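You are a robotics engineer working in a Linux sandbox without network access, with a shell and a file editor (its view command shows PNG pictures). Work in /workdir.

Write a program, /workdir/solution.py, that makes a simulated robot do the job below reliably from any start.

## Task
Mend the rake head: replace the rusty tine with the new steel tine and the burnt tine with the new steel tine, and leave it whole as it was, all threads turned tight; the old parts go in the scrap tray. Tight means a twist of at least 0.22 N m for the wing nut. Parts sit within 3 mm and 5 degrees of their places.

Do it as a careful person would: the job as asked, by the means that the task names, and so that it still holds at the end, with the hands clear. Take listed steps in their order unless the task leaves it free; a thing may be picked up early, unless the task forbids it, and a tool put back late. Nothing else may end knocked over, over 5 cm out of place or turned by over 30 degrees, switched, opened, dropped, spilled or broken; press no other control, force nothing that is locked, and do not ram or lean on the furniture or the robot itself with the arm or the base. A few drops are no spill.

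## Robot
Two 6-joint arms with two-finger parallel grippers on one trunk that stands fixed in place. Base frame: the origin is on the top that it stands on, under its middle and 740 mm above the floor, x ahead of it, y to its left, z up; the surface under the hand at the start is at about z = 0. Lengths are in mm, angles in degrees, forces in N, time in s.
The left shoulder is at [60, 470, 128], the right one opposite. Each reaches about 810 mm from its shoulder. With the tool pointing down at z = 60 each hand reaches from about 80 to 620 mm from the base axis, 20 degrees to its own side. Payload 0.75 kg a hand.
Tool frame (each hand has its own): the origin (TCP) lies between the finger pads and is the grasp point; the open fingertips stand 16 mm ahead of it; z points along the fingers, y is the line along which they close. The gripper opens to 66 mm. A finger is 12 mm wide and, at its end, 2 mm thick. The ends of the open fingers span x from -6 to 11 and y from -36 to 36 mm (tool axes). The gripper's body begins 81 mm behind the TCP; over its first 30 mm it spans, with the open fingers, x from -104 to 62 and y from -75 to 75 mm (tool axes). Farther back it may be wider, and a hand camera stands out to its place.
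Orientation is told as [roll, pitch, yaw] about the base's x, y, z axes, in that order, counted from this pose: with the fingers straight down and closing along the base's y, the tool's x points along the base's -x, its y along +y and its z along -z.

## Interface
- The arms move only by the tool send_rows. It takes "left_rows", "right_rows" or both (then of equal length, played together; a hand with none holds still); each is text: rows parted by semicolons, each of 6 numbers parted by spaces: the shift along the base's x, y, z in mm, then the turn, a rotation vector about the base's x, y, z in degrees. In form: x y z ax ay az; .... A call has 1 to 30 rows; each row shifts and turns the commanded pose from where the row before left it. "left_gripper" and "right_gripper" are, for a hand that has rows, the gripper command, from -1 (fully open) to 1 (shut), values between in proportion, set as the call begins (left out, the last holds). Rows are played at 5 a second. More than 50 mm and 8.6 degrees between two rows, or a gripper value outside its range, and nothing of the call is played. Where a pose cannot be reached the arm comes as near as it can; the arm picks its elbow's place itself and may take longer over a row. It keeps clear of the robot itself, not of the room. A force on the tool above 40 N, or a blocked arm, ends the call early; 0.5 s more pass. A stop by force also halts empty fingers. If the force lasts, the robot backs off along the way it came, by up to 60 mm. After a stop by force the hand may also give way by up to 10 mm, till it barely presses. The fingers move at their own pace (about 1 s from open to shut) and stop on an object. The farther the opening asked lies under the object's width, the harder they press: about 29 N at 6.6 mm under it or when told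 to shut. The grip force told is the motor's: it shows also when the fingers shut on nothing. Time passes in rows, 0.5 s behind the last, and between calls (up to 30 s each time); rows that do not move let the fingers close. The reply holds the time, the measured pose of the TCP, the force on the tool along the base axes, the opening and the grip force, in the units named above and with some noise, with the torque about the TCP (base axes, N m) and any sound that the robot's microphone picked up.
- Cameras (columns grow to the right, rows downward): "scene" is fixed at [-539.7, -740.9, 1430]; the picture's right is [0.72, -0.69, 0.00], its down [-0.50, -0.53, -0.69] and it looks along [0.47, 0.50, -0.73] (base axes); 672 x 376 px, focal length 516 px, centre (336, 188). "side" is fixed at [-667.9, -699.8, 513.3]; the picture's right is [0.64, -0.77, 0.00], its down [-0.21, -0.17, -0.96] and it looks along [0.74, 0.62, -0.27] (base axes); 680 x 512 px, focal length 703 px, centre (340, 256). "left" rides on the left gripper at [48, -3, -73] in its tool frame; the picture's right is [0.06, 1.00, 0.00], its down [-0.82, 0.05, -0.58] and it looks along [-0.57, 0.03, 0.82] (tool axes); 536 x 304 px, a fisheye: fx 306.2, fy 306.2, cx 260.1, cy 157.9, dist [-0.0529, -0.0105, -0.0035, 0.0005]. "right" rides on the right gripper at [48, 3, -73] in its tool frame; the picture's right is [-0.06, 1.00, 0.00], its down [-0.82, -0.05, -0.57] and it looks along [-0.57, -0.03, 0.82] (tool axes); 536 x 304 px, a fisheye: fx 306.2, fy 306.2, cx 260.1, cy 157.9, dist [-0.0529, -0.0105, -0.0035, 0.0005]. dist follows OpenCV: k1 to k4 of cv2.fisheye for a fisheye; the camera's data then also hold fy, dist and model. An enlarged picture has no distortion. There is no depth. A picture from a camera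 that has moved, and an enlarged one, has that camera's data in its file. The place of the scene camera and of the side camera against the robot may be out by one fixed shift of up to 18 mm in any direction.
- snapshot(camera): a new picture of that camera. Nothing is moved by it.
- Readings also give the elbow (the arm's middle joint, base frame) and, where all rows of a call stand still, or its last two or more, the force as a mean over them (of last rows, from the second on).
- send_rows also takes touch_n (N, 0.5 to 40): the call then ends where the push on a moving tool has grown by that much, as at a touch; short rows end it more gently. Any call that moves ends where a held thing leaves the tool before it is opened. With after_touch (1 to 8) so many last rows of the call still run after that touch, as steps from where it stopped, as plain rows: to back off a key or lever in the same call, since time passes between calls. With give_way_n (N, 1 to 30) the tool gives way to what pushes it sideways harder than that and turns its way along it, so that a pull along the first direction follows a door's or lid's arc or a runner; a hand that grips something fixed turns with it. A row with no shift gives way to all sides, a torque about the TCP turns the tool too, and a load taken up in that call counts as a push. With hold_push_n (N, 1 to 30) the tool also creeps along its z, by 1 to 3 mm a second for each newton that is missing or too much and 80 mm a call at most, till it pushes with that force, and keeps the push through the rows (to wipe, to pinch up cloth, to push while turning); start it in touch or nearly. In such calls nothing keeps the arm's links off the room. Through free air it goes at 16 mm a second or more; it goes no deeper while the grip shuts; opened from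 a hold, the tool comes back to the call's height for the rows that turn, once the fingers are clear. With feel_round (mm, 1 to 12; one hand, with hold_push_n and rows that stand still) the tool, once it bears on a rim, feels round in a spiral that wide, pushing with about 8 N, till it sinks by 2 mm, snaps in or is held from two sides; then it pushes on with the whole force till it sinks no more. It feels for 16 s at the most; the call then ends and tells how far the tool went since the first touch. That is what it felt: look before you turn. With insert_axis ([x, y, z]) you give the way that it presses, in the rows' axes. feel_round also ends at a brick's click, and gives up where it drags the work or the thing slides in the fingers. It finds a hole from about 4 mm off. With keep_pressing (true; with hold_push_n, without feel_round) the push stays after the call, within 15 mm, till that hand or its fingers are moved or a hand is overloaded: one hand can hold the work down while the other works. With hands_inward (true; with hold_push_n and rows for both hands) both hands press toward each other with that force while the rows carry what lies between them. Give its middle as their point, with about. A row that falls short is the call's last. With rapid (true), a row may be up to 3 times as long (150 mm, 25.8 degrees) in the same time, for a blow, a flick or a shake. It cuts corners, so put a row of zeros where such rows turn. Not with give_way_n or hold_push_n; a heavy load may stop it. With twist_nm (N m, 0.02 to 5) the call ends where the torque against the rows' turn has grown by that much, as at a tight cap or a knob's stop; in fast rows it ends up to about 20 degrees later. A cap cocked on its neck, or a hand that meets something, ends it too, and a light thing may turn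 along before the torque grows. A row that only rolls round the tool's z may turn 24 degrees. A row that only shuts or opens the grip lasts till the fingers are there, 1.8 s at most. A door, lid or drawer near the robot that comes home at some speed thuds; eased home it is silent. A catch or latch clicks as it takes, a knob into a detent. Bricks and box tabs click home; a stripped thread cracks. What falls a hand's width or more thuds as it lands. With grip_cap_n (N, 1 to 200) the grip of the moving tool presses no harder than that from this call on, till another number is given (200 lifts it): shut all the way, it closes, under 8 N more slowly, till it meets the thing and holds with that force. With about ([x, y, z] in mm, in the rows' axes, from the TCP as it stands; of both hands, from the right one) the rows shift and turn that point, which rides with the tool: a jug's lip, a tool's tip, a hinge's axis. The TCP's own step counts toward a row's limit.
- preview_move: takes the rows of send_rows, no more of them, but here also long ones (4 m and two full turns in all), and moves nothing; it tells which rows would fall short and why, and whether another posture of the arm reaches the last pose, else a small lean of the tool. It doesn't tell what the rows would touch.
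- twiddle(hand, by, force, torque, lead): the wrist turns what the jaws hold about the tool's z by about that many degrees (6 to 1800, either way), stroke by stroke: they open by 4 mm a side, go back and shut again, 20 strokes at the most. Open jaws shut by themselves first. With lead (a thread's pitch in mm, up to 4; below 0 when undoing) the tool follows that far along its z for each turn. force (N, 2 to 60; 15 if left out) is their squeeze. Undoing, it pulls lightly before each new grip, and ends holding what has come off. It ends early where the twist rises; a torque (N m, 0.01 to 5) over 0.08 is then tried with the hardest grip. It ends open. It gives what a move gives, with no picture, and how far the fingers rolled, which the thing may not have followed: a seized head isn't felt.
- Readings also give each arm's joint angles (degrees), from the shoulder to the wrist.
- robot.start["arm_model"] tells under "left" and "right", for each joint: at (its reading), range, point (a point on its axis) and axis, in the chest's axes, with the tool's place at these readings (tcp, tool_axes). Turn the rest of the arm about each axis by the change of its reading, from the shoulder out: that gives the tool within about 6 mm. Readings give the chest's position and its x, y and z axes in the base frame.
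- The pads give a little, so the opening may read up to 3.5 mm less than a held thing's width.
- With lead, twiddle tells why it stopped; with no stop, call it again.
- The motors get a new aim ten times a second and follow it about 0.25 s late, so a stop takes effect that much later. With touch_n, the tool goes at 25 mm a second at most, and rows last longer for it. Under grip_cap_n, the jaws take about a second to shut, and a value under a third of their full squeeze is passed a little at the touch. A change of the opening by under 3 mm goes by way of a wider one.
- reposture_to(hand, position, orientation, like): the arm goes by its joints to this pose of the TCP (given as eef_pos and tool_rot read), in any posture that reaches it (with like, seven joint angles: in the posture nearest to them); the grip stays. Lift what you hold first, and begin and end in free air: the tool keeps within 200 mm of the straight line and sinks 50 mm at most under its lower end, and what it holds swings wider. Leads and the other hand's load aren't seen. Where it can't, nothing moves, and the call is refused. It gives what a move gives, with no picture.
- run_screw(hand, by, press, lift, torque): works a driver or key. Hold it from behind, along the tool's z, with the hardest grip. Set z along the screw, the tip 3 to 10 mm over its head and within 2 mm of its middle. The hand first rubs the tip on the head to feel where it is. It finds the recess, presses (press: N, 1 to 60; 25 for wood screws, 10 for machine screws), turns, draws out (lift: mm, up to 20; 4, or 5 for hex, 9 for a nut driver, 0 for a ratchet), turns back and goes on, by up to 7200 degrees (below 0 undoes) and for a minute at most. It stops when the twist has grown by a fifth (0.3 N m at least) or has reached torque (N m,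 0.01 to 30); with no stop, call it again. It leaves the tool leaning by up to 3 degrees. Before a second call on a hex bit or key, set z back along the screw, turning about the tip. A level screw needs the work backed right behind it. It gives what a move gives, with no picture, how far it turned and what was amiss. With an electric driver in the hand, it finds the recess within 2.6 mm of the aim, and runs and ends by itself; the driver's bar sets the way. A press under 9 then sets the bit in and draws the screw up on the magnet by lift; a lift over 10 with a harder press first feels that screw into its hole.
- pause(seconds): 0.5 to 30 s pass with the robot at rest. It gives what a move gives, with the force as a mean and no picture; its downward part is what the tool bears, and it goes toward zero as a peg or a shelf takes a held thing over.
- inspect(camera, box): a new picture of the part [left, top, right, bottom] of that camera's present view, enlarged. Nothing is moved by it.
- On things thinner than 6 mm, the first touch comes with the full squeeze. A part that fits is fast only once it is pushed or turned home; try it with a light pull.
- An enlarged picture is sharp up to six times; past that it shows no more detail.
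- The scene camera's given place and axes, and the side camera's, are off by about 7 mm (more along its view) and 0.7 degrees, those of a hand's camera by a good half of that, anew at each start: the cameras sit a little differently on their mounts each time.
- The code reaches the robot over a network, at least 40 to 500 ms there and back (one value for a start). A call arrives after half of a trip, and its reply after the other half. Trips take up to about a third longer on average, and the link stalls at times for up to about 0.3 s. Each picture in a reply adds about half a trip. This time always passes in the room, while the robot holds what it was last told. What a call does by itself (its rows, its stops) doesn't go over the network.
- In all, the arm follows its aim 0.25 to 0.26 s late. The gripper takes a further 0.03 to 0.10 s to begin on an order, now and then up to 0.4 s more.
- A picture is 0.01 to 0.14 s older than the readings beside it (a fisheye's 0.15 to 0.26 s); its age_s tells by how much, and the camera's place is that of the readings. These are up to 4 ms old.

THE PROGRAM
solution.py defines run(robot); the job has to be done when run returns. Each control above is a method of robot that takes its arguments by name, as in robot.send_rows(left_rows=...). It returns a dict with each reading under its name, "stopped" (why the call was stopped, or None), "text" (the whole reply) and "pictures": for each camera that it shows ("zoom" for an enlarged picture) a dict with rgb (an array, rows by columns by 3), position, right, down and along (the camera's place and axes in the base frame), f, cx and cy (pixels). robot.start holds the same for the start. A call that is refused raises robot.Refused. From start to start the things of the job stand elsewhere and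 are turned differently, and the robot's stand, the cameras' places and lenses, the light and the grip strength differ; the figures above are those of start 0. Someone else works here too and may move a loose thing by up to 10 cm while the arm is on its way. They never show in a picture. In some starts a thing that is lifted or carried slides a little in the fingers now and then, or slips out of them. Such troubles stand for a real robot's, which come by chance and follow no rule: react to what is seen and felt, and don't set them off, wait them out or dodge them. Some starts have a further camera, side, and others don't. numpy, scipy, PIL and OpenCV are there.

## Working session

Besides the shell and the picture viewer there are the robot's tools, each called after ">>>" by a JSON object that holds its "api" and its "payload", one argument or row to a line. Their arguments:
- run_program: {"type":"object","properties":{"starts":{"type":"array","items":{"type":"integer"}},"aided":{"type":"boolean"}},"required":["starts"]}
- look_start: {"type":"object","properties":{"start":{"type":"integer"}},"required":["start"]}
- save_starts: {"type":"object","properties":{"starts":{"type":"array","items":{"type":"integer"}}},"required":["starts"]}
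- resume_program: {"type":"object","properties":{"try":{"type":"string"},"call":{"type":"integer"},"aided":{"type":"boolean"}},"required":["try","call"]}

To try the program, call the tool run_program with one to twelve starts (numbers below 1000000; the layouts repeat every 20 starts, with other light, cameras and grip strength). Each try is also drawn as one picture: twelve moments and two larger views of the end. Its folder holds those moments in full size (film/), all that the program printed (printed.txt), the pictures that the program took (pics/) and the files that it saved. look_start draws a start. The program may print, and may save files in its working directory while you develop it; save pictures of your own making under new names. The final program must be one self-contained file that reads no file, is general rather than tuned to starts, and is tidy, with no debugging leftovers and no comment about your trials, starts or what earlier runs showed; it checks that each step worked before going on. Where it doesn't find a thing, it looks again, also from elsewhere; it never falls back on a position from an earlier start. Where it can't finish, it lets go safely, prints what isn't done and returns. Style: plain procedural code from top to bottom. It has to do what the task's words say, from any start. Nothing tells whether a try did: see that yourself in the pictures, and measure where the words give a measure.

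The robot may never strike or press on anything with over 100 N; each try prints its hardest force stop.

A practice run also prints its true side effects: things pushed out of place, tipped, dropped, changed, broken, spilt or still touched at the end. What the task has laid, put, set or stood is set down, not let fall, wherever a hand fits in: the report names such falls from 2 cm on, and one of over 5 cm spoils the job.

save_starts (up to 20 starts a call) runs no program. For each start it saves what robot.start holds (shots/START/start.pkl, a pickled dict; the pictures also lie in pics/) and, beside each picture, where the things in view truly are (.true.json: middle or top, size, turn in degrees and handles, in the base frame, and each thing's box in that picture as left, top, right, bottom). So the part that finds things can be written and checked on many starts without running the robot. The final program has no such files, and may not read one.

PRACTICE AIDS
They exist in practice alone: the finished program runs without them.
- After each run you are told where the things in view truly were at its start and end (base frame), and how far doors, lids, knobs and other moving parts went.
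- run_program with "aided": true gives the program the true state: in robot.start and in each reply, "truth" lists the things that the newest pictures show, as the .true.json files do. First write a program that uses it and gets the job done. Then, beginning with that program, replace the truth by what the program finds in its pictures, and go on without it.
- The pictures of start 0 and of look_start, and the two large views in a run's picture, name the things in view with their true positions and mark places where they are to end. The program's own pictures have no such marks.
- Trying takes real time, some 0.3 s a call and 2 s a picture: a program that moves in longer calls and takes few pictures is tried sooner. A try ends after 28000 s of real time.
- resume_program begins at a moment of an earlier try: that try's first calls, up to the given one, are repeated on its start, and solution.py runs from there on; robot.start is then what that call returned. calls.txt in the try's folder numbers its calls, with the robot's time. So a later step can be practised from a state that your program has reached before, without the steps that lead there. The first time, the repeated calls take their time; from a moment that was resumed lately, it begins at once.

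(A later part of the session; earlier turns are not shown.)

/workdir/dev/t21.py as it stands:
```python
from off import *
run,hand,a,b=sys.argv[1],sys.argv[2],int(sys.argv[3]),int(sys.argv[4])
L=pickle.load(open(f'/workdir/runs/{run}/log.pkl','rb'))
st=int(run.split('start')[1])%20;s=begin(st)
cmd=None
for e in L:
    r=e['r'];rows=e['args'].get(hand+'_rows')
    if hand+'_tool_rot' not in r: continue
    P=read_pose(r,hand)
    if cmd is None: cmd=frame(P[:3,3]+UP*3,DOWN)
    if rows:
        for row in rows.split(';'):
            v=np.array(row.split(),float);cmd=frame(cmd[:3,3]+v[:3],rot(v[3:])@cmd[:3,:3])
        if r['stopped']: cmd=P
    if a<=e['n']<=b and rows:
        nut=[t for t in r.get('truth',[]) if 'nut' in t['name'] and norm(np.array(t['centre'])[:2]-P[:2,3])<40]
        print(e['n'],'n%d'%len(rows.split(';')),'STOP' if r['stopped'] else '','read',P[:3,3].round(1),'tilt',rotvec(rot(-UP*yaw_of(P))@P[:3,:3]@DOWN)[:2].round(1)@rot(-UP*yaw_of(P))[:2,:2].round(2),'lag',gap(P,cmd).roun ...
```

```bash
cd /workdir/dev; python3 t21.py 016_start87 right 780 905 | cut -c1-250; sed -n 1158,1330p ../runs/016_start87/trace.txt | cut -c1-170 | grep -v "= off" | head -150
```

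```text
781 n4  read [307.7  -5.4 156. ] tilt [3.25 0.33] lag [-0.8  3.3  6.1  3.8 -2.1  0.3] j6 -93 F [-2.7, -5.6, -3.0] T [-0.09, -0.03, -0.05] w 53.6 [(148.0, -120.0, 0)]
782 n4  read [306.9  -6.  156.3] tilt [3.12 0.55] lag [-1.9  3.1  5.7  3.7 -1.8  0.1] j6 -94 F [2.8, 5.3, 0.2] T [-0.05, -0.03, -0.07] w 53.6 [(148.0, -120.0, 0)]
783 n4  read [305.8  -4.2 157.2] tilt [3.47 0.78] lag [-1.   2.9  5.   3.8 -1.9 -0.5] j6 -93 F [0.7, -1.2, -1.2] T [-0.08, 0.06, 0.06] w 53.6 [(148.0, -120.0, 0)]
784 n4  read [308.9  -4.3 157.2] tilt [ 3.57 -0.16] lag [-0.5  1.3  4.9  3.2 -2.  -0.6] j6 -93 F [3.6, 7.0, 0.6] T [-0.02, 0.04, 0.01] w 53.6 [(148.0, -120.0, 0)]
785 n4  read [306.1  -5.8 157.2] tilt [3.07 0.64] lag [-1.5  2.2  4.6  3.5 -1.7 -0.4] j6 -93 F [-0.2, -0.7, -0.8] T [0.05, -0.05, 0.03] w 53.6 [(148.0, -120.0, 0)]
786 n4  read [307.  -4. 157.] tilt [3.61 0.38] lag [-1.9  2.   5.1  3.4 -1.6  0.1] j6 -93 F [2.5, 4.7, 1.3] T [0.02, -0.01, -0.09] w 53.6 [(148.0, -120.0, 0)]
787 n11  read [308.8  -7.1 153.4] tilt [ 6.29 -1.03] lag [-4.2  5.6  5.3  0.5 -0.   0. ] j6 89 F [2.8, 0.1, 1.0] T [-0.01, -0.05, 0.14] w 36.0 [(147.0, 58.0, 0)]
788 n9  read [305.8  -5.4 159.2] tilt [3.71 0.89] lag [-1.2  3.9 -0.5  3.  -2.   0.7] j6 -90 F [-6.2, -11.9, -3.4] T [0.06, 0.02, -0.07] w 54.0 [(147.0, 58.0, 0)]
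789 n4  read [306.2  -3.9 154.6] tilt [3.39 0.78] lag [-1.2  3.2 -1.4  2.9 -1.7  0.3] j6 -90 F [-5.6, -10.9, -2.1] T [0.12, 0.05, -0.04] w 54.0 [(147.0, 58.0, 0)]
790 n11 STOP read [308.5  -5.3 153. ] tilt [6.11 0.26] lag [0. 0. 0. 0. 0. 0.] j6 26 F [-6.2, -9.2, -5.8] T [0.15, -0.13, -0.14] w 36.0 [(147.0, -60.0, 0)]
791 n2  read [308.6  -5.3 153. ] tilt [6.01 0.21] lag [-0.1  0.   0.   0.1  0.1 -0.9] j6 28 F [1.4, 2.8, 2.3] T [-0.12, -0.02, 0.12] w 36.0 [(147.0, -62.0, 0)]
792 n2  read [308.8  -5.4 153. ] tilt [5.98 0.16] lag [-0.3  0.1  0.   0.1  0.2 -1.2] j6 31 F [1.8, 2.1, 2.2] T [-0.3, -0.07, 0.2] w 36.0 [(147.0, -64.0, 0)]
793 n2  read [308.9  -5.5 153. ] tilt [5.96 0.13] lag [-0.4  0.2  0.   0.1  0.2 -0.8] j6 35 F [2.5, 3.1, 4.1] T [-0.33, -0.1, 0.14] w 36.0 [(147.0, -68.0, 0)]
794 n2  read [309.1  -5.6 152.9] tilt [ 5.87 -0.01] lag [-0.6  0.3  0.1  0.2  0.4 -0.9] j6 37 F [1.4, 2.6, 1.8] T [-0.43, -0.11, 0.14] w 36.0 [(147.0, -71.0, 0)]
795 n2  read [309.1  -5.7 152.8] tilt [ 5.81 -0.08] lag [-0.6  0.4  0.2  0.3  0.5 -0.9] j6 40 F [0.5, 1.0, 1.6] T [-0.23, -0.16, 0.18] w 36.0 [(147.0, -74.0, 0)]
796 n2  read [309.2  -5.8 152.8] tilt [ 5.75 -0.2 ] lag [-0.7  0.5  0.2  0.4  0.6 -0.9] j6 44 F [0.5, 0.6, 1.5] T [-0.19, -0.12, 0.21] w 36.0 [(147.0, -77.0, 0)]
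797 n2  read [309.2  -5.8 152.8] tilt [ 5.65 -0.35] lag [-0.7  0.5  0.2  0.4  0.7 -0.8] j6 47 F [1.1, 0.5, 0.7] T [-0.15, -0.14, 0.19] w 36.0 [(147.0, -80.0, 0)]
798 n2  read [309.2  -5.9 152.8] tilt [ 5.69 -0.37] lag [-0.7  0.6  0.2  0.4  0.8 -1.3] j6 49 F [0.7, 2.6, 3.4] T [-0.53, -0.16, 0.24] w 36.0 [(147.0, -82.0, 0)]
799 n2  read [309.2  -6.  152.7] tilt [ 5.61 -0.42] lag [-0.7  0.7  0.3  0.5  0.8 -1.1] j6 52 F [0.2, 0.7, 1.0] T [-0.25, -0.17, 0.23] w 36.0 [(147.0, -85.0, 0)]
800 n2  read [309.1  -6.1 152.7] tilt [ 5.59 -0.51] lag [-0.6  0.8  0.3  0.5  0.9 -1.2] j6 55 F [-5.4, -9.3, -6.1] T [-0.16, -0.19, 0.22] w 36.0 [(147.0, -88.0, 0)]
801 n2  read [309.   -6.1 152.6] tilt [ 5.43 -0.48] lag [-0.5  0.8  0.4  0.7  0.9 -0.9] j6 59 F [-5.9, -10.9, -5.1] T [0.0, -0.17, 0.17] w 36.0 [(147.0, -92.0, 0)]
802 n2  read [309.   -6.2 152.6] tilt [ 5.4  -0.45] lag [-0.5  0.9  0.4  0.7  0.8 -1.1] j6 61 F [-4.4, -7.2, -5.0] T [-0.04, -0.21, 0.22] w 36.0 [(147.0, -94.0, 0)]
803 n2  read [309.   -6.2 152.6] tilt [ 5.29 -0.47] lag [-0.5  0.9  0.4  0.8  0.8 -0.6] j6 65 F [-0.1, -2.6, -2.3] T [0.06, -0.09, 0.17] w 35.6 [(147.0, -98.0, 0)]
804 n2  read [308.9  -6.3 152.5] tilt [ 5.26 -0.54] lag [-0.4  1.   0.5  0.8  0.9 -0.8] j6 68 F [-5.4, -10.8, -5.6] T [0.09, -0.13, 0.16] w 35.6 [(147.0, -101.0, 0)]
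805 n2  read [308.9  -6.4 152.5] tilt [ 5.2  -0.59] lag [-0.4  1.1  0.5  0.9  1.  -0.9] j6 71 F [-5.2, -9.6, -4.8] T [0.09, -0.12, 0.15] w 35.6 [(147.0, -104.0, 0)]
806 n2  read [308.9  -6.5 152.5] tilt [ 5.08 -0.54] lag [-0.4  1.2  0.5  1.   0.9 -0.9] j6 74 F [-5.2, -9.0, -5.1] T [0.12, -0.19, 0.17] w 35.6 [(147.0, -107.0, 0)]
807 n2  read [308.9  -6.6 152.5] tilt [ 5.05 -0.54] lag [-0.4  1.3  0.5  1.   0.9 -0.8] j6 77 F [-5.8, -9.6, -5.7] T [0.14, -0.1, 0.12] w 35.6 [(147.0, -110.0, 0)]
808 n2  read [308.9  -6.6 152.4] tilt [ 5.11 -0.61] lag [-0.4  1.3  0.6  1.   0.9 -0.9] j6 80 F [-0.9, -2.4, -1.8] T [0.02, -0.09, 0.12] w 35.6 [(147.0, -113.0, 0)]
809 n2  read [308.9  -6.8 152.4] tilt [ 5.04 -0.6 ] lag [-0.4  1.5  0.6  1.1  1.  -0.9] j6 83 F [-2.3, -3.0, -1.3] T [0.06, -0.09, 0.17] w 35.6 [(147.0, -116.0, 0)]
810 n2  read [308.9  -6.9 152.4] tilt [ 4.88 -0.67] lag [-0.4  1.6  0.6  1.2  1.  -0.6] j6 86 F [-0.3, -2.6, -1.3] T [0.01, -0.08, 0.16] w 35.6 [(147.0, -119.0, 0)]
813 n1  read [306.4  -8.3 152.6] tilt [ 5.51 -1.19] lag [-10.8  -8.2   0.5  -0.9   2.3   0. ] j6 86 F [19.0, 32.8, 3.3] T [-0.93, 0.2, 0.03] w 36.0 [(147.0, -119.0, 1)]
814 n1  read [302.5 -14.6 152.4] tilt [ 4.14 -0.36] lag [-6.9 -1.9  0.7  0.5  1.5 -0.2] j6 86 F [7.3, 12.0, 1.8] T [0.15, 0.01, -0.03] w 52.6 [(147.0, -117.0, 0)]
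815 n7  read [302.2 -12.8 175.3] tilt [ 4.94 -1.73] lag [-0.3  0.5  4.3  1.7  0.7 -0.3] j6 86 F [-3.2, -6.0, -4.9] T [0.1, -0.02, 0.03] w 51.8 [(147.0, -117.0, 0)]
816 n30  read [303.5  -4.9 206.1] tilt [3.91 1.69] lag [ 1.8 -0.3 -2.5  1.7 -2.2 -0.4] j6 -95 F [-7.1, -12.4, -6.3] T [0.03, -0.05, -0.08] w 53.6 [(147.0, -117.0, 0)]
817 n11  read [309.1  -3.5 200.3] tilt [2.77 0.9 ] lag [-3.7 -1.5  7.   3.6 -1.6 -0.1] j6 -153 F [8.8, 16.6, 5.2] T [-0.04, 0.01, -0.07] w 53.6 [(147.0, -117.0, 0)]
819 n11  read [301.9  -5.  181.7] tilt [3.17 1.2 ] lag [-0.9 -1.5  7.3  2.1 -2.5 -0.9] j6 -94 F [6.8, 11.6, 1.5] T [0.09, 0.01, 0.09] w 53.6 [(147.0, -117.0, 0)]
820 n4  read [304.3  -5.1 178.7] tilt [3.12 0.55] lag [-1.3 -1.3  5.8  2.  -2.3 -0.9] j6 -94 F [6.2, 8.4, 2.0] T [0.09, -0.01, 0.08] w 53.6 [(147.0, -117.0, 0)]
821 n4  read [303.8  -7.6 183. ] tilt [2.13 0.75] lag [-0.7  1.5 -2.   1.4 -2.  -0.4] j6 -93 F [-7.1, -13.3, -5.0] T [0.1, -0.01, 0.06] w 53.6 [(147.0, -117.0, 0)]
822 n4  read [301.1  -1.6 182.3] tilt [3.53 1.68] lag [-0.4  0.9 -1.8  1.6 -2.2 -0.1] j6 -94 F [-1.6, -4.6, -1.5] T [-0.1, 0.01, -0.08] w 53.6 [(147.0, -117.0, 0)]
823 n4  read [303.1  -4.2 181.7] tilt [2.72 1.18] lag [ 0.  -0.8 -1.5  1.1 -2.4 -0.6] j6 -94 F [3.7, 6.9, 3.2] T [-0.03, 0.07, -0.07] w 53.6 [(147.0, -117.0, 0)]
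824 n4  read [304.5  -5.5 181.5] tilt [2.33 0.81] lag [ 0.5  0.8 -1.2  1.6 -2.5 -0.8] j6 -94 F [-5.2, -12.8, -4.6] T [0.1, 0.02, 0.1] w 53.6 [(147.0, -117.0, 0)]
825 n5  read [306.9  -3.3 154.9] tilt [2.41 0.43] lag [-2.3 -1.3  8.1  2.2 -2.5 -0.8] j6 -94 F [8.4, 14.2, 3.0] T [-0.09, -0.01, -0.04] w 53.6 [(147.0, -117.0, 0)]
827 n4  read [302.5  -3.5 157.1] tilt [3.08 1.24] lag [ 0.8 -2.7  8.3  2.4 -2.3 -0.5] j6 -94 F [7.2, 15.2, 3.8] T [-0.1, 0.0, -0.06] w 53.6 [(147.0, -117.0, 0)]
828 n4  read [305.9  -6.6 153. ] tilt [1.89 0.79] lag [ 1.3 -2.5 -4.1  0.9 -2.  -0.3] j6 -94 F [-0.1, -0.1, 1.4] T [-0.07, 0.06, -0.06] w 53.6 [(147.0, -117.0, 0)]
829 n4  read [303.9  -5.2 152.9] tilt [2.35 1.38] lag [ 0.8 -1.1 -3.9  1.2 -1.9 -0.6] j6 -95 F [-0.5, -0.2, 0.8] T [0.06, -0.05, -0.09] w 53.6 [(147.0, -117.0, 0)]
830 n4  read [304.2  -5.7 151.2] tilt [2.13 1.34] lag [ 2.3 -2.4 -2.3  0.9 -2.3 -1.1] j6 -94 F [3.8, 8.4, 5.1] T [-0.01, 0.02, 0.13] w 53.6 [(147.0, -117.0, 0)]
831 n4  read [306.   -8.4 154.1] tilt [1.99 0.74] lag [ 0.9 -0.8  7.6  2.2 -2.6 -0.9] j6 -94 F [3.9, 7.8, 0.0] T [0.09, -0.01, 0.05] w 53.6 [(147.0, -117.0, 0)]
832 n4  read [303.6  -6.2 154.3] tilt [2.71 1.41] lag [ 0.7  0.1  7.6  2.3 -2.6 -0.8] j6 -95 F [2.8, 6.5, 0.4] T [-0.12, 0.02, -0.06] w 53.6 [(147.0, -117.0, 0)]
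833 n12  read [308.   -8.9 152.2] tilt [ 3.21 -1.86] lag [-3.9  3.3  5.5  1.5  0.9 -0.4] j6 91 F [-3.3, -9.7, -5.2] T [0.19, -0.06, 0.08] w 36.0 [(146.0, 59.0, 0)]
834 n9  read [302.6  -7.6 159.8] tilt [3.1  1.23] lag [ 1.5  2.  -2.1  1.6 -2.2 -0.3] j6 -89 F [-7.2, -12.5, -5.2] T [0.13, 0.03, -0.08] w 54.0 [(146.0, 59.0, 0)]
836 n4  read [307.6  -7.9 155.8] tilt [2.38 0.18] lag [ 1.2  1.5 -5.7  1.1 -2.1 -0.5] j6 -90 F [-3.4, -6.5, -0.6] T [-0.06, 0.03, -0.01] w 54.0 [(146.0, 59.0, 0)]
837 n4  read [304.9  -6.7 151.1] tilt [2.33 1.13] lag [ 0.4  2.5 -3.9  1.5 -1.8 -0.3] j6 -90 F [-4.8, -8.8, -1.6] T [0.04, -0.09, 0.01] w 54.0 [(146.0, 59.0, 0)]
838 n4  read [304.5  -5.4 151.5] tilt [2.65 1.3 ] lag [ 0.8  1.2 11.1  2.9 -2.9 -0.6] j6 -90 F [-1.1, -1.4, -3.3] T [0.07, 0.01, -0.03] w 54.0 [(146.0, 59.0, 0)]
839 n4  read [306.3  -5.7 153. ] tilt [2.71 0.58] lag [ 0.7  0.6 11.8  2.8 -2.8 -0.8] j6 -90 F [2.6, 3.7, -1.8] T [-0.09, 0.05, 0.11] w 54.0 [(146.0, 59.0, 0)]
840 n4  read [304.9  -5.5 153.9] tilt [2.71 1.  ] lag [ 0.3  0.  10.8  2.7 -2.7 -1. ] j6 -90 F [2.2, 5.3, -2.1] T [0.07, -0.11, 0.07] w 54.0 [(146.0, 59.0, 0)]
841 n4  read [307.   -5.1 157.3] tilt [3.21 0.27] lag [ 0.2  0.1  7.6  2.3 -2.6 -0.4] j6 -90 F [6.7, 10.8, 1.5] T [-0.06, 0.07, 0.03] w 54.0 [(146.0, 59.0, 0)]
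842 n11  read [305.8  -6.8 155.9] tilt [ 3.37 -2.37] lag [ 1.2  2.4  5.5  1.9  0.3 -0.8] j6 90 F [-5.8, -12.4, -4.2] T [-0.06, 0.08, 0.16] w 38.2 [(146.0, -120.0, 0)]
843 n9  read [304.9  -5.6 163.4] tilt [3.9  0.04] lag [ 2.1  1.2 -2.   1.3 -2.2 -0.1] j6 -90 F [-7.3, -11.4, -5.1] T [0.05, -0.1, -0.01] w 54.0 [(146.0, -121.0, 0)]
844 n4  read [304.2  -5.6 152.6] tilt [2.46 1.17] lag [ 2.5  1.7 -3.   1.5 -2.  -0.4] j6 -90 F [-5.0, -9.4, -3.1] T [0.06, -0.01, -0.05] w 54.0 [(146.0, -121.0, 0)]
845 n11 STOP read [307.8  -5.9 151.9] tilt [ 3.97 -1.57] lag [0. 0. 0. 0. 0. 0.] j6 37 F [-4.1, -6.3, -0.8] T [0.26, 0.24, -0.16] w 36.4 [(145.0, 113.0, 0)]
846 n2  read [308.   -5.9 151.8] tilt [ 3.91 -1.69] lag [-0.2  0.   0.1  0.1  0.2 -1.4] j6 38 F [1.6, 2.0, 0.2] T [0.16, 0.28, 0.2] w 36.4 [(145.0, 112.0, 0)]
847 n2  read [308.2  -6.  151.7] tilt [ 3.78 -1.75] lag [-0.4  0.1  0.2  0.2  0.3 -2.1] j6 41 F [3.9, 4.5, 1.4] T [-0.34, 0.0, 0.28] w 36.4 [(145.0, 109.0, 0)]
848 n2  read [308.2  -6.1 151.7] tilt [ 3.69 -1.95] lag [-0.4  0.2  0.2  0.3  0.5 -2.2] j6 44 F [4.3, 7.4, 4.0] T [-0.44, -0.01, 0.39] w 36.4 [(145.0, 107.0, 0)]
849 n2  read [308.2  -6.2 151.7] tilt [ 3.56 -2.13] lag [-0.4  0.3  0.2  0.4  0.7 -2.1] j6 47 F [5.1, 6.8, 5.1] T [-0.45, -0.01, 0.37] w 36.4 [(145.0, 104.0, 0)]
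850 n2  read [308.2  -6.4 151.6] tilt [ 3.45 -2.23] lag [-0.4  0.5  0.3  0.6  0.8 -1.9] j6 50 F [-2.0, -3.9, 0.1] T [-0.42, -0.09, 0.36] w 36.4 [(145.0, 100.0, 0)]
851 n2  read [308.   -6.3 151.6] tilt [ 3.32 -2.31] lag [-0.2  0.4  0.3  0.7  0.9 -1.8] j6 53 F [-1.2, -2.6, -0.1] T [-0.48, -0.02, 0.34] w 36.4 [(145.0, 97.0, 0)]
852 n2  read [308.   -6.5 151.6] tilt [ 3.27 -2.34] lag [-0.2  0.6  0.3  0.7  0.9 -2.3] j6 56 F [-3.1, -5.4, 0.3] T [-0.79, -0.2, 0.37] w 36.4 [(145.0, 95.0, 0)]
853 n2  read [308.   -6.6 151.5] tilt [ 3.26 -2.41] lag [-0.2  0.7  0.4  0.8  1.  -2.2] j6 59 F [-2.6, -6.5, -0.1] T [-0.86, -0.15, 0.44] w 36.4 [(145.0, 92.0, 0)]
854 n2  read [307.9  -6.7 151.5] tilt [ 3.12 -2.47] lag [-0.1  0.8  0.4  0.9  1.  -2.1] j6 62 F [-3.3, -8.0, -0.6] T [-0.74, 0.12, 0.4] w 36.4 [(145.0, 89.0, 0)]
855 n2  read [308.   -6.8 151.5] tilt [ 3.01 -2.42] lag [-0.2  0.9  0.4  1.   1.  -2.2] j6 65 F [-3.3, -6.6, -0.4] T [-0.94, -0.02, 0.41] w 36.4 [(145.0, 86.0, 0)]
856 n2  read [308.2  -7.  151.5] tilt [ 2.98 -2.52] lag [-0.4  1.1  0.4  1.1  1.1 -2.2] j6 68 F [-4.2, -9.2, -0.8] T [-0.83, -0.04, 0.37] w 36.4 [(145.0, 83.0, 0)]
857 n2  read [308.1  -7.  151.4] tilt [ 2.77 -2.44] lag [-0.3  1.1  0.5  1.3  1.  -2. ] j6 71 F [-4.9, -9.9, -1.2] T [-0.29, -0.06, 0.39] w 36.4 [(145.0, 79.0, 0)]
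858 n2  read [308.1  -7.1 151.4] tilt [ 2.68 -2.38] lag [-0.3  1.2  0.5  1.3  0.9 -2.1] j6 74 F [-2.3, -3.7, 0.5] T [-0.81, 0.13, 0.37] w 36.4 [(145.0, 77.0, 0)]
859 n2  read [308.1  -7.3 151.4] tilt [ 2.61 -2.33] lag [-0.3  1.4  0.5  1.4  0.9 -2.1] j6 77 F [-4.4, -9.8, -2.4] T [-0.7, -0.02, 0.35] w 36.4 [(145.0, 74.0, 0)]
860 n2  read [308.1  -7.3 151.4] tilt [ 2.49 -2.35] lag [-0.3  1.4  0.5  1.5  0.9 -2.1] j6 80 F [0.8, 1.2, 2.4] T [-0.81, 0.34, 0.32] w 36.4 [(145.0, 71.0, 0)]
861 n2  read [308.   -7.5 151.3] tilt [ 2.29 -2.38] lag [-0.2  1.6  0.6  1.7  0.9 -1.8] j6 83 F [-4.1, -10.4, -0.7] T [-0.22, 0.07, 0.28] w 36.4 [(145.0, 67.0, 0)]
862 n2  read [307.8  -7.8 151.3] tilt [ 2.33 -2.36] lag [ 0.   1.9  0.6  1.7  0.9 -1.6] j6 86 F [-4.5, -9.3, -0.1] T [-0.52, 0.3, 0.29] w 36.4 [(145.0, 64.0, 0)]
863 n2  read [307.8  -7.9 151.3] tilt [ 2.25 -2.41] lag [ 0.   2.   0.6  1.7  0.9 -1.6] j6 89 F [-4.2, -9.1, -0.1] T [-0.57, 0.32, 0.33] w 36.4 [(145.0, 61.0, 0)]
864 n2  read [307.7  -8.  151.3] tilt [ 2.17 -2.41] lag [ 0.1  2.1  0.6  1.8  0.9 -1.7] j6 92 F [-4.9, -8.6, 0.4] T [-0.5, 0.27, 0.31] w 36.4 [(145.0, 58.0, 0)]
865 n2  read [307.6  -8.1 151.3] tilt [ 2.17 -2.35] lag [ 0.2  2.2  0.6  1.8  0.9 -2. ] j6 95 F [-2.6, -5.6, -0.1] T [-0.51, 0.33, 0.31] w 36.4 [(145.0, 55.0, 0)]
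868 n1  read [307.4  -7.9 151.4] tilt [ 2.25 -2.43] lag [-11.4  -1.5   3.2   1.2   1.2  -0.6] j6 96 F [12.4, 19.3, 2.7] T [-0.49, 0.17, 0.15] w 36.4 [(145.0, 55.0, 0)]
869 n1  read [301.2  -8.3 150.7] tilt [ 1.72 -1.94] lag [-5.2 -1.1  3.9  1.7  0.8 -0.9] j6 96 F [7.7, 12.7, 3.0] T [0.02, -0.06, 0.07] w 52.2 [(145.0, 55.0, 0)]
870 n7  read [302.9  -8.7 177.3] tilt [ 1.31 -4.05] lag [-0.1  0.9  8.   2.3  0.3 -0.7] j6 96 F [-2.4, -4.3, -4.6] T [0.09, 0.0, -0.05] w 52.2 [(145.0, 55.0, 0)]
871 n30  read [306.5  -4.4 207.9] tilt [2.01 0.24] lag [ 0.2 -2.2 -2.9  1.4 -2.2 -1.1] j6 -92 F [-6.6, -12.0, -5.2] T [-0.06, -0.02, -0.11] w 54.4 [(145.0, 55.0, 0)]
872 n10  read [308.4  -2.6 199.6] tilt [1.61 0.33] lag [-2.4 -5.4  7.9  3.5 -2.  -1. ] j6 -144 F [7.9, 16.7, 4.0] T [-0.04, 0.04, -0.05] w 54.4 [(145.0, 55.0, 0)]
874 n10  read [304.8  -3.5 190.5] tilt [4.58 1.32] lag [-0.6 -3.7  7.2  2.  -2.6 -1.7] j6 -86 F [6.6, 13.0, 3.1] T [-0.12, -0.06, 0.08] w 54.4 [(145.0, 55.0, 0)]
875 n4  read [308.2  -6.5 183.5] tilt [3.09 0.7 ] lag [-3.1 -1.2 -6.1  0.3 -1.8 -1.4] j6 -85 F [-0.9, -1.8, 1.5] T [0.06, 0.02, 0.05] w 54.4 [(145.0, 55.0, 0)]
876 n4  read [302.4  -6.1 177. ] tilt [2.42 2.84] lag [-3.3  1.2 -3.5  1.2 -2.  -1.1] j6 -86 F [-7.6, -11.6, -4.1] T [0.03, -0.1, -0.1] w 54.4 [(145.0, 55.0, 0)]
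877 n4  read [305.8  -3.6 178.6] tilt [3.16 1.77] lag [-3.8 -1.7 10.8  2.3 -2.7 -1.3] j6 -86 F [4.7, 8.2, 0.2] T [-0.05, 0.06, 0.09] w 54.4 [(145.0, 55.0, 0)]
878 n4  read [305.2  -6.5 181.8] tilt [2.83 1.63] lag [-3.8 -0.7  7.6  2.1 -2.4 -1.5] j6 -86 F [-0.7, -2.8, -5.0] T [0.1, 0.03, 0.09] w 54.4 [(145.0, 55.0, 0)]
879 n6  read [308.   -3.  155.1] tilt [3.04 0.62] lag [-5.2 -1.4  7.7  1.8 -2.4 -1.3] j6 -85 F [8.8, 14.8, 2.9] T [-0.06, 0.07, 0.09] w 54.4 [(145.0, 55.0, 0)]
881 n4  read [307.4  -5.6 151.4] tilt [1.39 1.24] lag [-3.5  0.8 -3.4  0.9 -2.2 -0.8] j6 -86 F [-6.6, -13.0, -2.9] T [0.11, -0.02, -0.11] w 54.4 [(145.0, 55.0, 0)]
882 n4  read [304.7  -3.7 153.5] tilt [1.97 1.84] lag [-4.1  0.6  8.3  2.4 -2.6 -0.8] j6 -87 F [-1.4, -4.7, -4.6] T [0.04, -0.11, -0.08] w 54.4 [(145.0, 55.0, 0)]
883 n4  read [305.4  -4.4 154.3] tilt [1.68 1.55] lag [-2.7  0.4  7.7  2.4 -2.9 -1.3] j6 -87 F [-1.7, -4.3, -4.6] T [0.12, -0.04, 0.06] w 54.4 [(145.0, 55.0, 0)]
884 n4  read [307.6  -3.6 153.9] tilt [2.06 0.81] lag [-4.2 -0.8  8.1  1.9 -2.4 -1.1] j6 -86 F [3.3, 5.1, -1.3] T [0.11, -0.06, 0.09] w 54.4 [(145.0, 55.0, 0)]
885 n4  read [304.5  -5.  154.2] tilt [1.66 1.66] lag [-3.7 -0.   7.6  2.1 -2.5 -1.1] j6 -86 F [0.5, 0.6, -2.9] T [0.06, -0.13, 0.03] w 54.4 [(145.0, 55.0, 0)]
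886 n4  read [306.   -5.3 155. ] tilt [1.61 1.22] lag [-3.3  0.4  6.9  2.2 -2.6 -1.1] j6 -86 F [-2.2, -5.3, -4.5] T [0.08, -0.02, 0.06] w 54.4 [(145.0, 55.0, 0)]
887 n11  read [308.1  -6.7 153.4] tilt [ 1.3 -1.6] lag [-4.3  1.7  3.   2.1  0.5 -1.3] j6 90 F [-4.2, -10.4, -0.7] T [0.25, -0.08, 0.19] w 38.2 [(144.0, -121.0, 0)]
888 n9  read [304.7  -4.8 158.7] tilt [1.84 1.03] lag [-0.9 -0.2 -2.3  1.5 -2.2 -0.4] j6 -89 F [-7.3, -12.1, -3.3] T [0.11, 0.02, -0.02] w 54.0 [(144.0, -121.0, 0)]
890 n4  read [306.1  -1.5 154.9] tilt [2.86 1.06] lag [-1.1 -3.4  5.2  2.  -2.4 -1. ] j6 -92 F [3.5, 8.3, 0.0] T [0.03, -0.02, -0.11] w 54.0 [(144.0, -121.0, 0)]
891 n4  read [307.9  -5.5 151.1] tilt [1.58 0.68] lag [-1.2 -2.3 -6.6  0.6 -1.5 -1.7] j6 -92 F [0.7, 1.8, 4.5] T [0.05, 0.02, 0.06] w 54.0 [(144.0, -121.0, 0)]
892 n4  read [307.9  -5.2 151.2] tilt [1.61 0.97] lag [-2.  -1.3 -6.7  0.9 -1.6 -1.6] j6 -92 F [-0.9, -1.6, 3.6] T [-0.09, -0.11, 0.08] w 53.6 [(144.0, -121.0, 0)]
893 n4  read [307.8  -5.  151.1] tilt [1.67 1.05] lag [-2.6 -0.4 -6.5  1.1 -1.5 -1.5] j6 -92 F [-2.5, -3.9, 2.9] T [-0.08, -0.02, 0.02] w 53.6 [(144.0, -121.0, 0)]
894 n4  read [308.2  -3.9 151.2] tilt [1.9  1.05] lag [-3.8 -0.9 -6.6  1.1 -1.3 -0.9] j6 -92 F [1.2, 1.5, 5.0] T [-0.09, -0.06, 0.0] w 54.0 [(144.0, -121.0, 0)]
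895 n4  read [308.4  -4.1 151.3] tilt [2.15 1.6 ] lag [-5.  -1.4 -6.3  0.6 -1.5 -0.8] j6 -92 F [1.0, 0.3, 3.5] T [-0.01, -0.06, -0.1] w 54.0 [(144.0, -121.0, 0)]
896 n11 STOP read [307.   -5.6 150.8] tilt [3.34 1.12] lag [0. 0. 0. 0. 0. 0.] j6 -40 F [-4.8, -9.1, -5.8] T [0.11, 0.05, -0.35] w 36.4 [(144.0, -173.0, 0)]
897 n2  read [306.8  -5.7 150.8] tilt [3.21 1.3 ] lag [ 0.2  0.1  0.   0.1 -0.  -2.7] j6 -39 F [-6.1, -11.7, -5.5] T [0.24, -0.25, 0.43] w 36.4 [(144.0, -173.0, 0)]
898 n2  read [306.8  -5.6 150.7] tilt [3.08 1.11] lag [ 0.2  0.   0.1  0.2  0.2 -2.7] j6 -36 F [1.5, 0.9, 1.5] T [-0.08, 0.08, 0.48] w 36.4 [(144.0, -176.0, 0)]
899 n2  read [306.8  -5.6 150.7] tilt [3.13 1.16] lag [ 0.2  0.   0.1  0.2  0.1 -3. ] j6 -33 F [4.9, 7.1, 4.5] T [-0.07, 0.02, 0.5] w 36.4 [(144.0, -179.0, 0)]
900 n2  read [306.8  -5.6 150.7] tilt [3.07 1.09] lag [ 0.2  0.   0.1  0.2  0.2 -2.9] j6 -30 F [0.5, -0.6, -1.2] T [0.0, 0.07, 0.54] w 36.4 [(144.0, 178.0, 0)]
901 n1 STOP read [305.2  -6.8 151.2] tilt [4.1  0.24] lag [0. 0. 0. 0. 0. 0.] j6 -30 F [-2.9, -6.3, -3.3] T [0.07, 0.01, 0.06] w 36.4 [(144.0, 178.0, 1)]
902 n1  read [305.7  -7.7 151.1] tilt [3.8  0.14] lag [-0.5  0.9  0.1  0.3  0.1  0. ] j6 -30 F [-2.6, -6.0, -3.1] T [0.09, -0.01, 0.05] w 54.4 [(144.0, 178.0, 0)]
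903 n4  read [303.5 -10.1 162.9] tilt [ 2.7  -0.17] lag [-0.4  0.6  9.4  1.4 -0.6 -0.1] j6 -29 F [-1.5, -2.6, -3.3] T [0.09, 0.02, 0.09] w 54.4 [(144.0, 178.0, 0)]
905 n16  read [ 257.1 -335.2  284.4] tilt [ 1.5  -3.16] lag [-4.  -4.1 -8.7  1.4  0.6 -0.6] j6 33 F [4.1, 4.3, 4.6] T [0.08, -0.05, 0.07] w 54.4 []
 632 ==== step 12 put_nut_on -160 clock 1172 real 2544
 632  pick_up_nut [right,left] [nut,-160]
 632   travel left <260.0 340.0 290.0 y-0.0 t0.0>
 633   travel right <105.6 -144.8 63.3 y59.6 t0.0> right_gripper=-0.64
 635   fit view635 True [ 0.43  0.49  0.62  0.14 -0.09 -0.03] stand 1.00 right fingers 1.00
 635    spot view635 NUT FOUND 0.56 of 1 <110.6 -146.8 -1.5 y58.0 t0.6> shift [ 0.81 -5.3  -1.81] [-1.12 -0.13 -1.54]
 635   settle r<110.6 -146.8 44.5 y58.0 t0.0> tolerance=1.50
 641   move r<110.6 -146.8 17.5 y58.0 t0.0> speed=7 free=True
 643   fit view643 True [ 0.01 -0.01 -0.08 -0.   -0.01  0.02] right fingers 0.85
 643    spot view643 NUT FOUND 0.59 of 1 <110.3 -145.9 -0.2 y59.6 t1.4> shift [0.57 0.69 1.35] [ 1.47 -0.33  1.55]
 643   settle r<110.3 -145.9 17.8 y59.6 t0.0> tolerance=0.70
 649   grip 0 <109.7 -146.6 17.0 y59.5 t0.6> F[-0.2  1.2  1.2] Tz0.04 w36.4
 649   move r<109.7 -146.6 57.0 y59.5 t0.6> speed=12
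 651   fit view651 False [0. 0. 0. 0. 0. 0.] 
 651    spot view651 NUT FOUND 0.51 of 7 <110.1 -147.5 39.8 y59.6 t2.2> shift [0.79 0.63 1.54] [ 1.09 -0.77 -0.19]
 651     held [-0.77  0.6  16.43] [-2.17 -1.58  0.2 ] pitch -1.6
 651  slip_nut_over right [nut,-160] -160
 651   travel right <309.5 -11.2 189.3 y150.0 t0.0>
 653   fit view653 True [ 0.61 -0.74  0.51 -0.26 -0.39 -0.36] stand 0.84 rake 1.00 strip 0.95
 653    spot view653 NUT FOUND 0.56 of 1 <308.2 -11.8 169.9 y150.3 t4.3> shift [ 0.45  0.   -0.54] [-0.26  0.24 -0.13]
 653     held [-1.23  0.63 16.96] [-1.91 -1.34  0.33] pitch -1.3
 653   spot view653 STUD FOUND 0.66 of 1 <309.0 -11.5 147.4 y-0.4 t0.0> shift [-0.15  0.25  0.  ] [0. 0. 0.]
 653   settle r<309.9 -12.0 186.4 y151.0 t2.3> [-1.23  0.63 16.96] 1.20
 660   fit view660 True [-0.12  0.22 -0.06 -0.04 -0.14  0.  ] stand 0.83 rake 1.00 strip 1.00
 660    spot view660 NUT FOUND 0.57 of 1 <305.4 -8.2 171.0 y151.5 t0.8> shift [-0.07 -0.07  0.08] [-0.02  0.18  0.16]
 660     held [-1.16  0.56 16.89] [-1.89 -1.16  0.17] pitch -1.2
 660   spot view660 STUD FOUND 0.75 of 1 <309.0 -11.2 147.5 y-0.4 t0.0> shift [-0.17  0.33  0.  ] [0. 0. 0.]
 660   settle r<309.8 -11.9 169.4 y150.9 t2.2> [-1.16  0.56 16.89] 0.40
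 664   move r<309.8 -11.9 150.4 y150.9 t2.2> speed=3
 666   fit view666 True [-0.26 -0.06  0.21 -0.09 -0.09 -0.01] stand 0.82 rake 1.00 strip 0.93
 666    spot view666 NUT FOUND 0.61 of 1 <309.1 -10.3 146.3 y150.3 t1.3> shift [-0.28 -0.09  0.25] [-0.37  0.47 -0.54]
 666     held [-0.88  0.46 16.65] [-1.53 -0.68  0.71] pitch -0.7
 667   roll -30 <310.8 -12.4 157.0 y121.5 t3.2> F[6.3 9.8 7.7] Tz0.10 w36.0
 668   fit view668 True [-0.79 -0.04 -0.34 -0.05  0.    1.3 ] stand 0.98 strip 0.98
 668    spot view668 NUT FOUND 0.61 of 1 <309.1 -10.8 140.7 y121.8 t0.3> shift [-0.46  0.34  1.01] [ 1.19  0.44 -0.23]
 668     held [-0.41  0.78 15.64] [-2.73 -0.24  0.92] pitch -0.3
 670   grip 54 <311.2 -10.6 156.9 y122.3 t4.0> F[ 2.3  4.5 -0.2] Tz-0.01 w54.0
 671  fit view671 True [ 0.5  -0.52  0.6   0.11  0.19 -1.29] stand 1.00 strip 1.00 right fingers 0.74
 671  spot view671 NUT FOUND 0.64 of 1 <309.8 -11.1 141.1 y120.0 t0.0> shift [ 0.63 -0.58 -0.41] [ 0.   -0.   -1.62]
 671  settle r<309.7 -11.9 159.6 y120.0 t0.0> tolerance=0.70
 674  run_down right [nut,-160]
 675     STOP stopped in row 4 (right hand): the torque grew by the amount asked; the commanded pose is now the measured one
 675    roll -151.09 <309.5 -12.6 157.4 y118.5 t1.5> F[ -6.  -10.8  -7.7] Tz-0.12 w36.0
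 675     nut height 8.07
 675  tighten right 0.10
 676   roll -3 <309.2 -13.7 156.9 y116.7 t0.8> F[-2.9 -6.6 -3.1] Tz0.11 w36.0
 677   roll -3 <309.2 -13.7 156.9 y113.5 t0.8> F[-2.7 -5.4 -3.9] Tz0.13 w36.0
 678   roll -3 <309.2 -13.5 156.9 y110.6 t0.8> F[-2.  -5.7 -3.8] Tz0.12 w36.0
 679   roll -3 <309.3 -13.5 157.0 y107.7 t0.9> F[-2.9 -5.6 -3.3] Tz0.13 w36.0
 680   roll -3 <309.2 -13.7 156.8 y104.5 t0.9> F[-2.  -5.7 -3.5] Tz0.13 w36.0
 681   roll -3 <309.2 -13.7 156.7 y101.7 t0.8> F[-4.4 -6.1 -5.4] Tz0.13 w36.0
 682   roll -3 <309.2 -13.6 156.8 y98.8 t0.9> F[-1.5 -2.8 -2.1] Tz0.13 w36.0
 683   roll -3 <309.3 -13.5 156.8 y95.7 t1.0> F[-3.4 -7.7 -5.2] Tz0.11 w36.0
 684   roll -3 <309.4 -13.4 156.9 y92.6 t1.0> F[-2.8 -6.5 -5.2] Tz0.13 w36.0
 685   roll -3 <309.3 -13.9 156.6 y89.7 t1.0> F[-2.3 -4.7 -2.9] Tz0.13 w36.0
 686   roll -3 <309.3 -13.7 156.8 y86.5 t1.1> F[-3.9 -8.6 -5.5] Tz0.10 w36.0
 687   roll -3 <309.3 -13.9 156.7 y83.8 t1.0> F[-1.6 -3.8 -3.2] Tz0.11 w36.0
 688   roll -3 <309.5 -13.8 156.7 y80.7 t1.1> F[-2.1 -5.2 -2.8] Tz0.13 w36.0
 689   roll -3 <309.5 -13.6 156.8 y77.6 t1.2> F[-4.5 -7.5 -5.6] Tz0.11 w36.0
 690   roll -3 <309.3 -14.0 156.6 y74.8 t1.0> F[ -6.2 -10.4  -6.6] Tz0.12 w36.0
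 691   roll -3 <309.3 -13.9 156.5 y71.8 t1.1> F[-3.3 -6.6 -4.5] Tz0.12 w36.0
 692   roll -3 <309.4 -13.8 156.5 y68.7 t1.1> F[-2.3 -4.8 -3.2] Tz0.14 w36.0
 693   roll -3 <309.3 -14.0 156.5 y65.9 t1.2> F[-4.2 -7.8 -6.9] Tz0.11 w36.0
 694   roll -3 <309.4 -14.0 156.5 y62.8 t1.2> F[-4.3 -6.  -4. ] Tz0.10 w36.0
 695   roll -3 <309.4 -13.6 156.8 y59.6 t1.3> F[-2.5 -6.2 -4.1] Tz0.09 w36.0
 695  PRINT trouble: a wing nut does not come tight
 695     in attempt:1996 > put_nut_on:1509 > tighten:1487 > require:965
 695  regain_footing
 697   grip 61.70 <254.7 328.8 294.1 y-2.1 t1.3> F[ 1.7 -1.8  1.6] Tz0.04 w61.6
 699   grip 52.00 <305.5 -12.7 157.2 y59.8 t1.2> F[-1.4 -3.7 -4.4] Tz0.04 w51.8
 699   move r<305.5 -12.7 192.2 y59.8 t1.2> speed=7
 700  travel right <309.7 -11.9 204.6 y118.4 t0.0> right_gripper=-0.64
 702  fit view702 True [ 0.75 -0.24  0.34  0.19  0.16 -0.17] stand 0.98 strip 0.97 right fingers 0.89
 702  spot view702 NUT FOUND 0.59 of 5 <309.3 -12.2 141.2 y-121.0 t0.0> shift [-0.08  0.18 -0.48] [0.   0.   0.77]
 702  settle r<309.1 -12.2 187.4 y59.0 t0.0> tolerance=1.50
 708  move r<309.1 -12.2 160.4 y59.0 t0.0> speed=7 free=True
 710  fit view710 True [-0.04  0.56  0.06  0.13  0.07 -0.01] stand 0.86 strip 0.88 right fingers 0.97
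 710  spot view710 NUT FOUND 0.59 of 1 <309.2 -12.1 141.0 y-120.6 t0.0> shift [-0.42 -0.13 -0.56] [ 0.   -0.    0.46]
 710  settle r<309.1 -12.5 159.5 y59.4 t0.0> tolerance=0.70
 714  run_down right [nut,-160]
 715    roll -90.58 <310.1 -13.7 158.0 y-31.1 t1.8> F[ -7.5 -14.5  -7.1] Tz0.10 w36.4
 715     nut height 7.70
 716   roll 180 <309.2 -10.2 154.5 y148.1 t1.1> F[3.8 8.1 0.3] Tz-0.07 w54.4
 717   fit view717 True [ 0.52  0.03  0.49 -0.16 -0.35 -2.37] stand 0.81 rake 1.00 strip 1.00 right fingers 0.84
 717   spot view717 NUT FOUND 0.64 of 1 <308.7 -11.7 140.7 y148.3 t0.0> shift [ 0.12 -0.31 -0.61] [ 0.    0.   -0.46]
 717   settle r<308.7 -12.0 159.1 y148.3 t0.0> tolerance=0.70
 724     STOP stopped in row 11 (right hand): the torque grew by the amount asked; the commanded pose is now the measured on
 724    roll -182.13 <310.9 -14.0 159.3 y-32.3 t1.4> F[5.2 9.4 6.1] Tz-0.14 w37.8
 724     nut height 6.88
 724  tighten right 0.10
 725   roll -3 <311.1 -13.2 159.5 y-34.5 t0.8> F[-1.   0.9  0.2] Tz0.12 w37.8
 726   roll -3 <311.0 -13.3 159.5 y-37.4 t1.0> F[1.9 4.  2.9] Tz0.12 w37.8
 727   roll -3 <311.0 -13.3 159.4 y-40.3 t1.0> F[ 0.7  1.1 -0.4] Tz0.12 w37.8
 728   roll -3 <311.0 -13.5 159.4 y-43.5 t1.1> F[-0.5 -0.1 -0.3] Tz0.08 w37.8
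 729   roll -3 <310.9 -13.5 159.4 y-46.6 t1.1> F[-4.1 -9.5  0.3] Tz0.11 w37.8
 730   roll -3 <310.7 -13.9 159.2 y-49.3 t1.3> F[-5.8 -9.4 -0.4] Tz0.13 w37.8
 731   roll -3 <310.6 -13.9 159.2 y-52.5 t1.2> F[-3.8 -6.2 -0.2] Tz0.12 w37.8
 732   roll -3 <310.6 -14.1 159.2 y-55.2 t1.3> F[-3.5 -7.6 -0.2] Tz0.13 w37.8
 733   roll -3 <310.0 -14.6 159.1 y-58.5 t1.8> F[-3.8 -7.   0. ] Tz0.11 w37.8
 734   roll -3 <310.2 -14.3 159.3 y-61.5 t1.6> F[-3.4 -6.4  0.1] Tz0.14 w37.8
 735   roll -3 <309.9 -14.8 159.0 y-64.4 t1.9> F[-4.9 -8.6 -0.4] Tz0.12 w37.8
 736   roll -3 <309.9 -14.9 158.9 y-67.3 t1.9> F[-4.8 -6.6  0.3] Tz0.14 w37.8
 737   roll -3 <309.8 -15.0 158.8 y-70.2 t2.0> F[ -7.2 -13.2   0.5] Tz0.11 w37.8
 738   roll -3 <309.7 -15.0 159.0 y-73.2 t2.0> F[ -7.5 -13.4  -0.6] Tz0.10 w37.8
 739   roll -3 <309.4 -14.9 159.1 y-76.6 t2.2> F[-4.4 -9.1 -0.1] Tz0.14 w37.8
 740   roll -3 <309.3 -14.9 159.0 y-79.3 t2.5> F[ -7.1 -13.3   0.5] Tz0.12 w37.8
 741   roll -3 <309.3 -14.9 159.1 y-82.2 t2.6> F[ -7.2 -13.7  -0.4] Tz0.16 w37.8
 742   roll -3 <309.2 -14.9 159.1 y-85.1 t2.7> F[ -7.  -12.7  -0.3] Tz0.16 w37.8
 743   roll -3 <309.1 -14.9 159.1 y-88.2 t2.8> F[-1.4 -3.7  0.3] Tz0.11 w37.8
 744   roll -3 <309.1 -14.6 159.2 y-91.1 t2.7> F[-0.5 -1.4 -1. ] Tz0.11 w37.8
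 744  PRINT trouble: a wing nut does not come tight
 744     in attempt:1996 > put_nut_on:1509 > tighten:1487 > require:965
 744  regain_footing
 746   grip 66.00 <251.2 324.7 294.0 y-3.4 t1.4> F[1.  0.4 3.6] Tz0.07 w65.5
 748   grip 53.80 <307.6 -13.7 159.0 y-91.3 t2.9> F[ 1.  -0.6 -0.8] Tz0.12 w54.0
 748   move r<307.6 -13.7 194.0 y-91.3 t2.9> speed=7
 749  travel right <308.7 -12.0 203.5 y146.7 t0.0> right_gripper=-0.64
 752  fit view752 True [ 0.13 -0.62  0.6  -0.15 -0.19  0.49] stand 0.79 rake 1.00 strip 1.00 right fingers 1.00
 752  spot view752 NUT FOUND 0.58 of 4 <308.5 -11.8 139.7 y87.6 t0.0> shift [ 0.21  0.02 -0.78] [ 0.   -0.   30.89]
 752  settle r<308.4 -11.9 186.2 y87.6 t0.0> tolerance=1.50
 755  move r<308.4 -11.9 159.2 y87.6 t0.0> speed=7 free=True
 757  fit view757 True [-0.79  0.98 -0.65  0.02 -0.03 -0.14] stand 0.89 rake 0.28 strip 0.96 right fingers 0.97
 757  spot view757 NUT FOUND 0.62 of 1 <308.2 -11.1 139.2 y87.8 t0.0> shift [ 0.7  -0.06 -0.93] [-0.    0.    0.25]
 757  settle r<308.2 -11.7 158.1 y87.8 t0.0> tolerance=0.70
 763  run_down right [nut,-160]
 764    roll -119.05 <307.7 -11.7 159.5 y-31.0 t3.8> F[-5.  -8.1 -3.2] Tz0.11 w38.2
 764     nut height 6.29
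 765   roll 180 <310.0 -16.5 164.7 y146.8 t1.5> F[-0.8 -2.8 -0.3] Tz-0.09 w54.0
 766   fit view766 True [ 1.16 -1.56  0.38 -0.25 -0.13 -1.63] stand 0.80 rake 1.00 strip 1.00 right fingers 0.78
 766   spot view766 NUT FOUND 0.65 of 1 <308.3 -11.7 139.5 y-30.6 t0.0> shift [-0.03  0.14 -0.28] [-0.    0.    1.01]
 766   settle r<308.3 -11.8 157.7 y149.4 t0.0> tolerance=0.70
 773    roll -181.97 <309.7 -12.8 152.4 y-31.0 t4.3> F[-4.6 -9.1 -0.1] Tz0.09 w35.3
 773     nut height 5.61
 774   roll 180 <307.7 -14.8 153.6 y147.6 t0.8> F[ -6.8 -13.   -3.9] Tz-0.06 w54.4
 774   settle r<308.3 -11.8 157.1 y148.2 t0.0> tolerance=1.80
 776    roll -180.27 <310.9 -11.2 153.2 y-30.7 t4.3> F[-0.4 -3.  -0.3] Tz0.11 w35.6
 776     nut height 4.98
 777   roll 180 <307.8 -12.0 153.8 y148.0 t0.1> F[ -7.6 -12.4  -4.3] Tz-0.08 w53.6
 777   settle r<308.3 -11.8 156.4 y148.7 t0.0> tolerance=1.80
 778    roll -179.64 <309.9 -11.1 152.4 y-30.1 t4.3> F[5.4 8.2 7.2] Tz0.17 w35.6
 778     nut height 4.36
 779   roll 180 <308.1 -15.0 152.2 y148.5 t0.1> F[-3.7 -9.7 -2.3] Tz-0.07 w53.6
 780   fit view780 True [ 0.67 -0.71  0.43 -0.05  0.06 -2.6 ] stand 0.84 rake 1.00 strip 1.00 right fingers 0.79
 780   spot view780 NUT FOUND 0.63 of 1 <309.2 -10.7 137.7 y149.6 t0.0> shift [ 0.1  -0.53  0.02] [ 0.    0.   -0.69]
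 780   settle r<309.1 -11.2 155.7 y149.6 t0.0> tolerance=0.70
 787    roll -183.26 <311.5 -12.2 152.8 y-32.5 t4.5> F[2.8 0.1 1. ] Tz0.14 w36.0
 787     nut height 3.70
```

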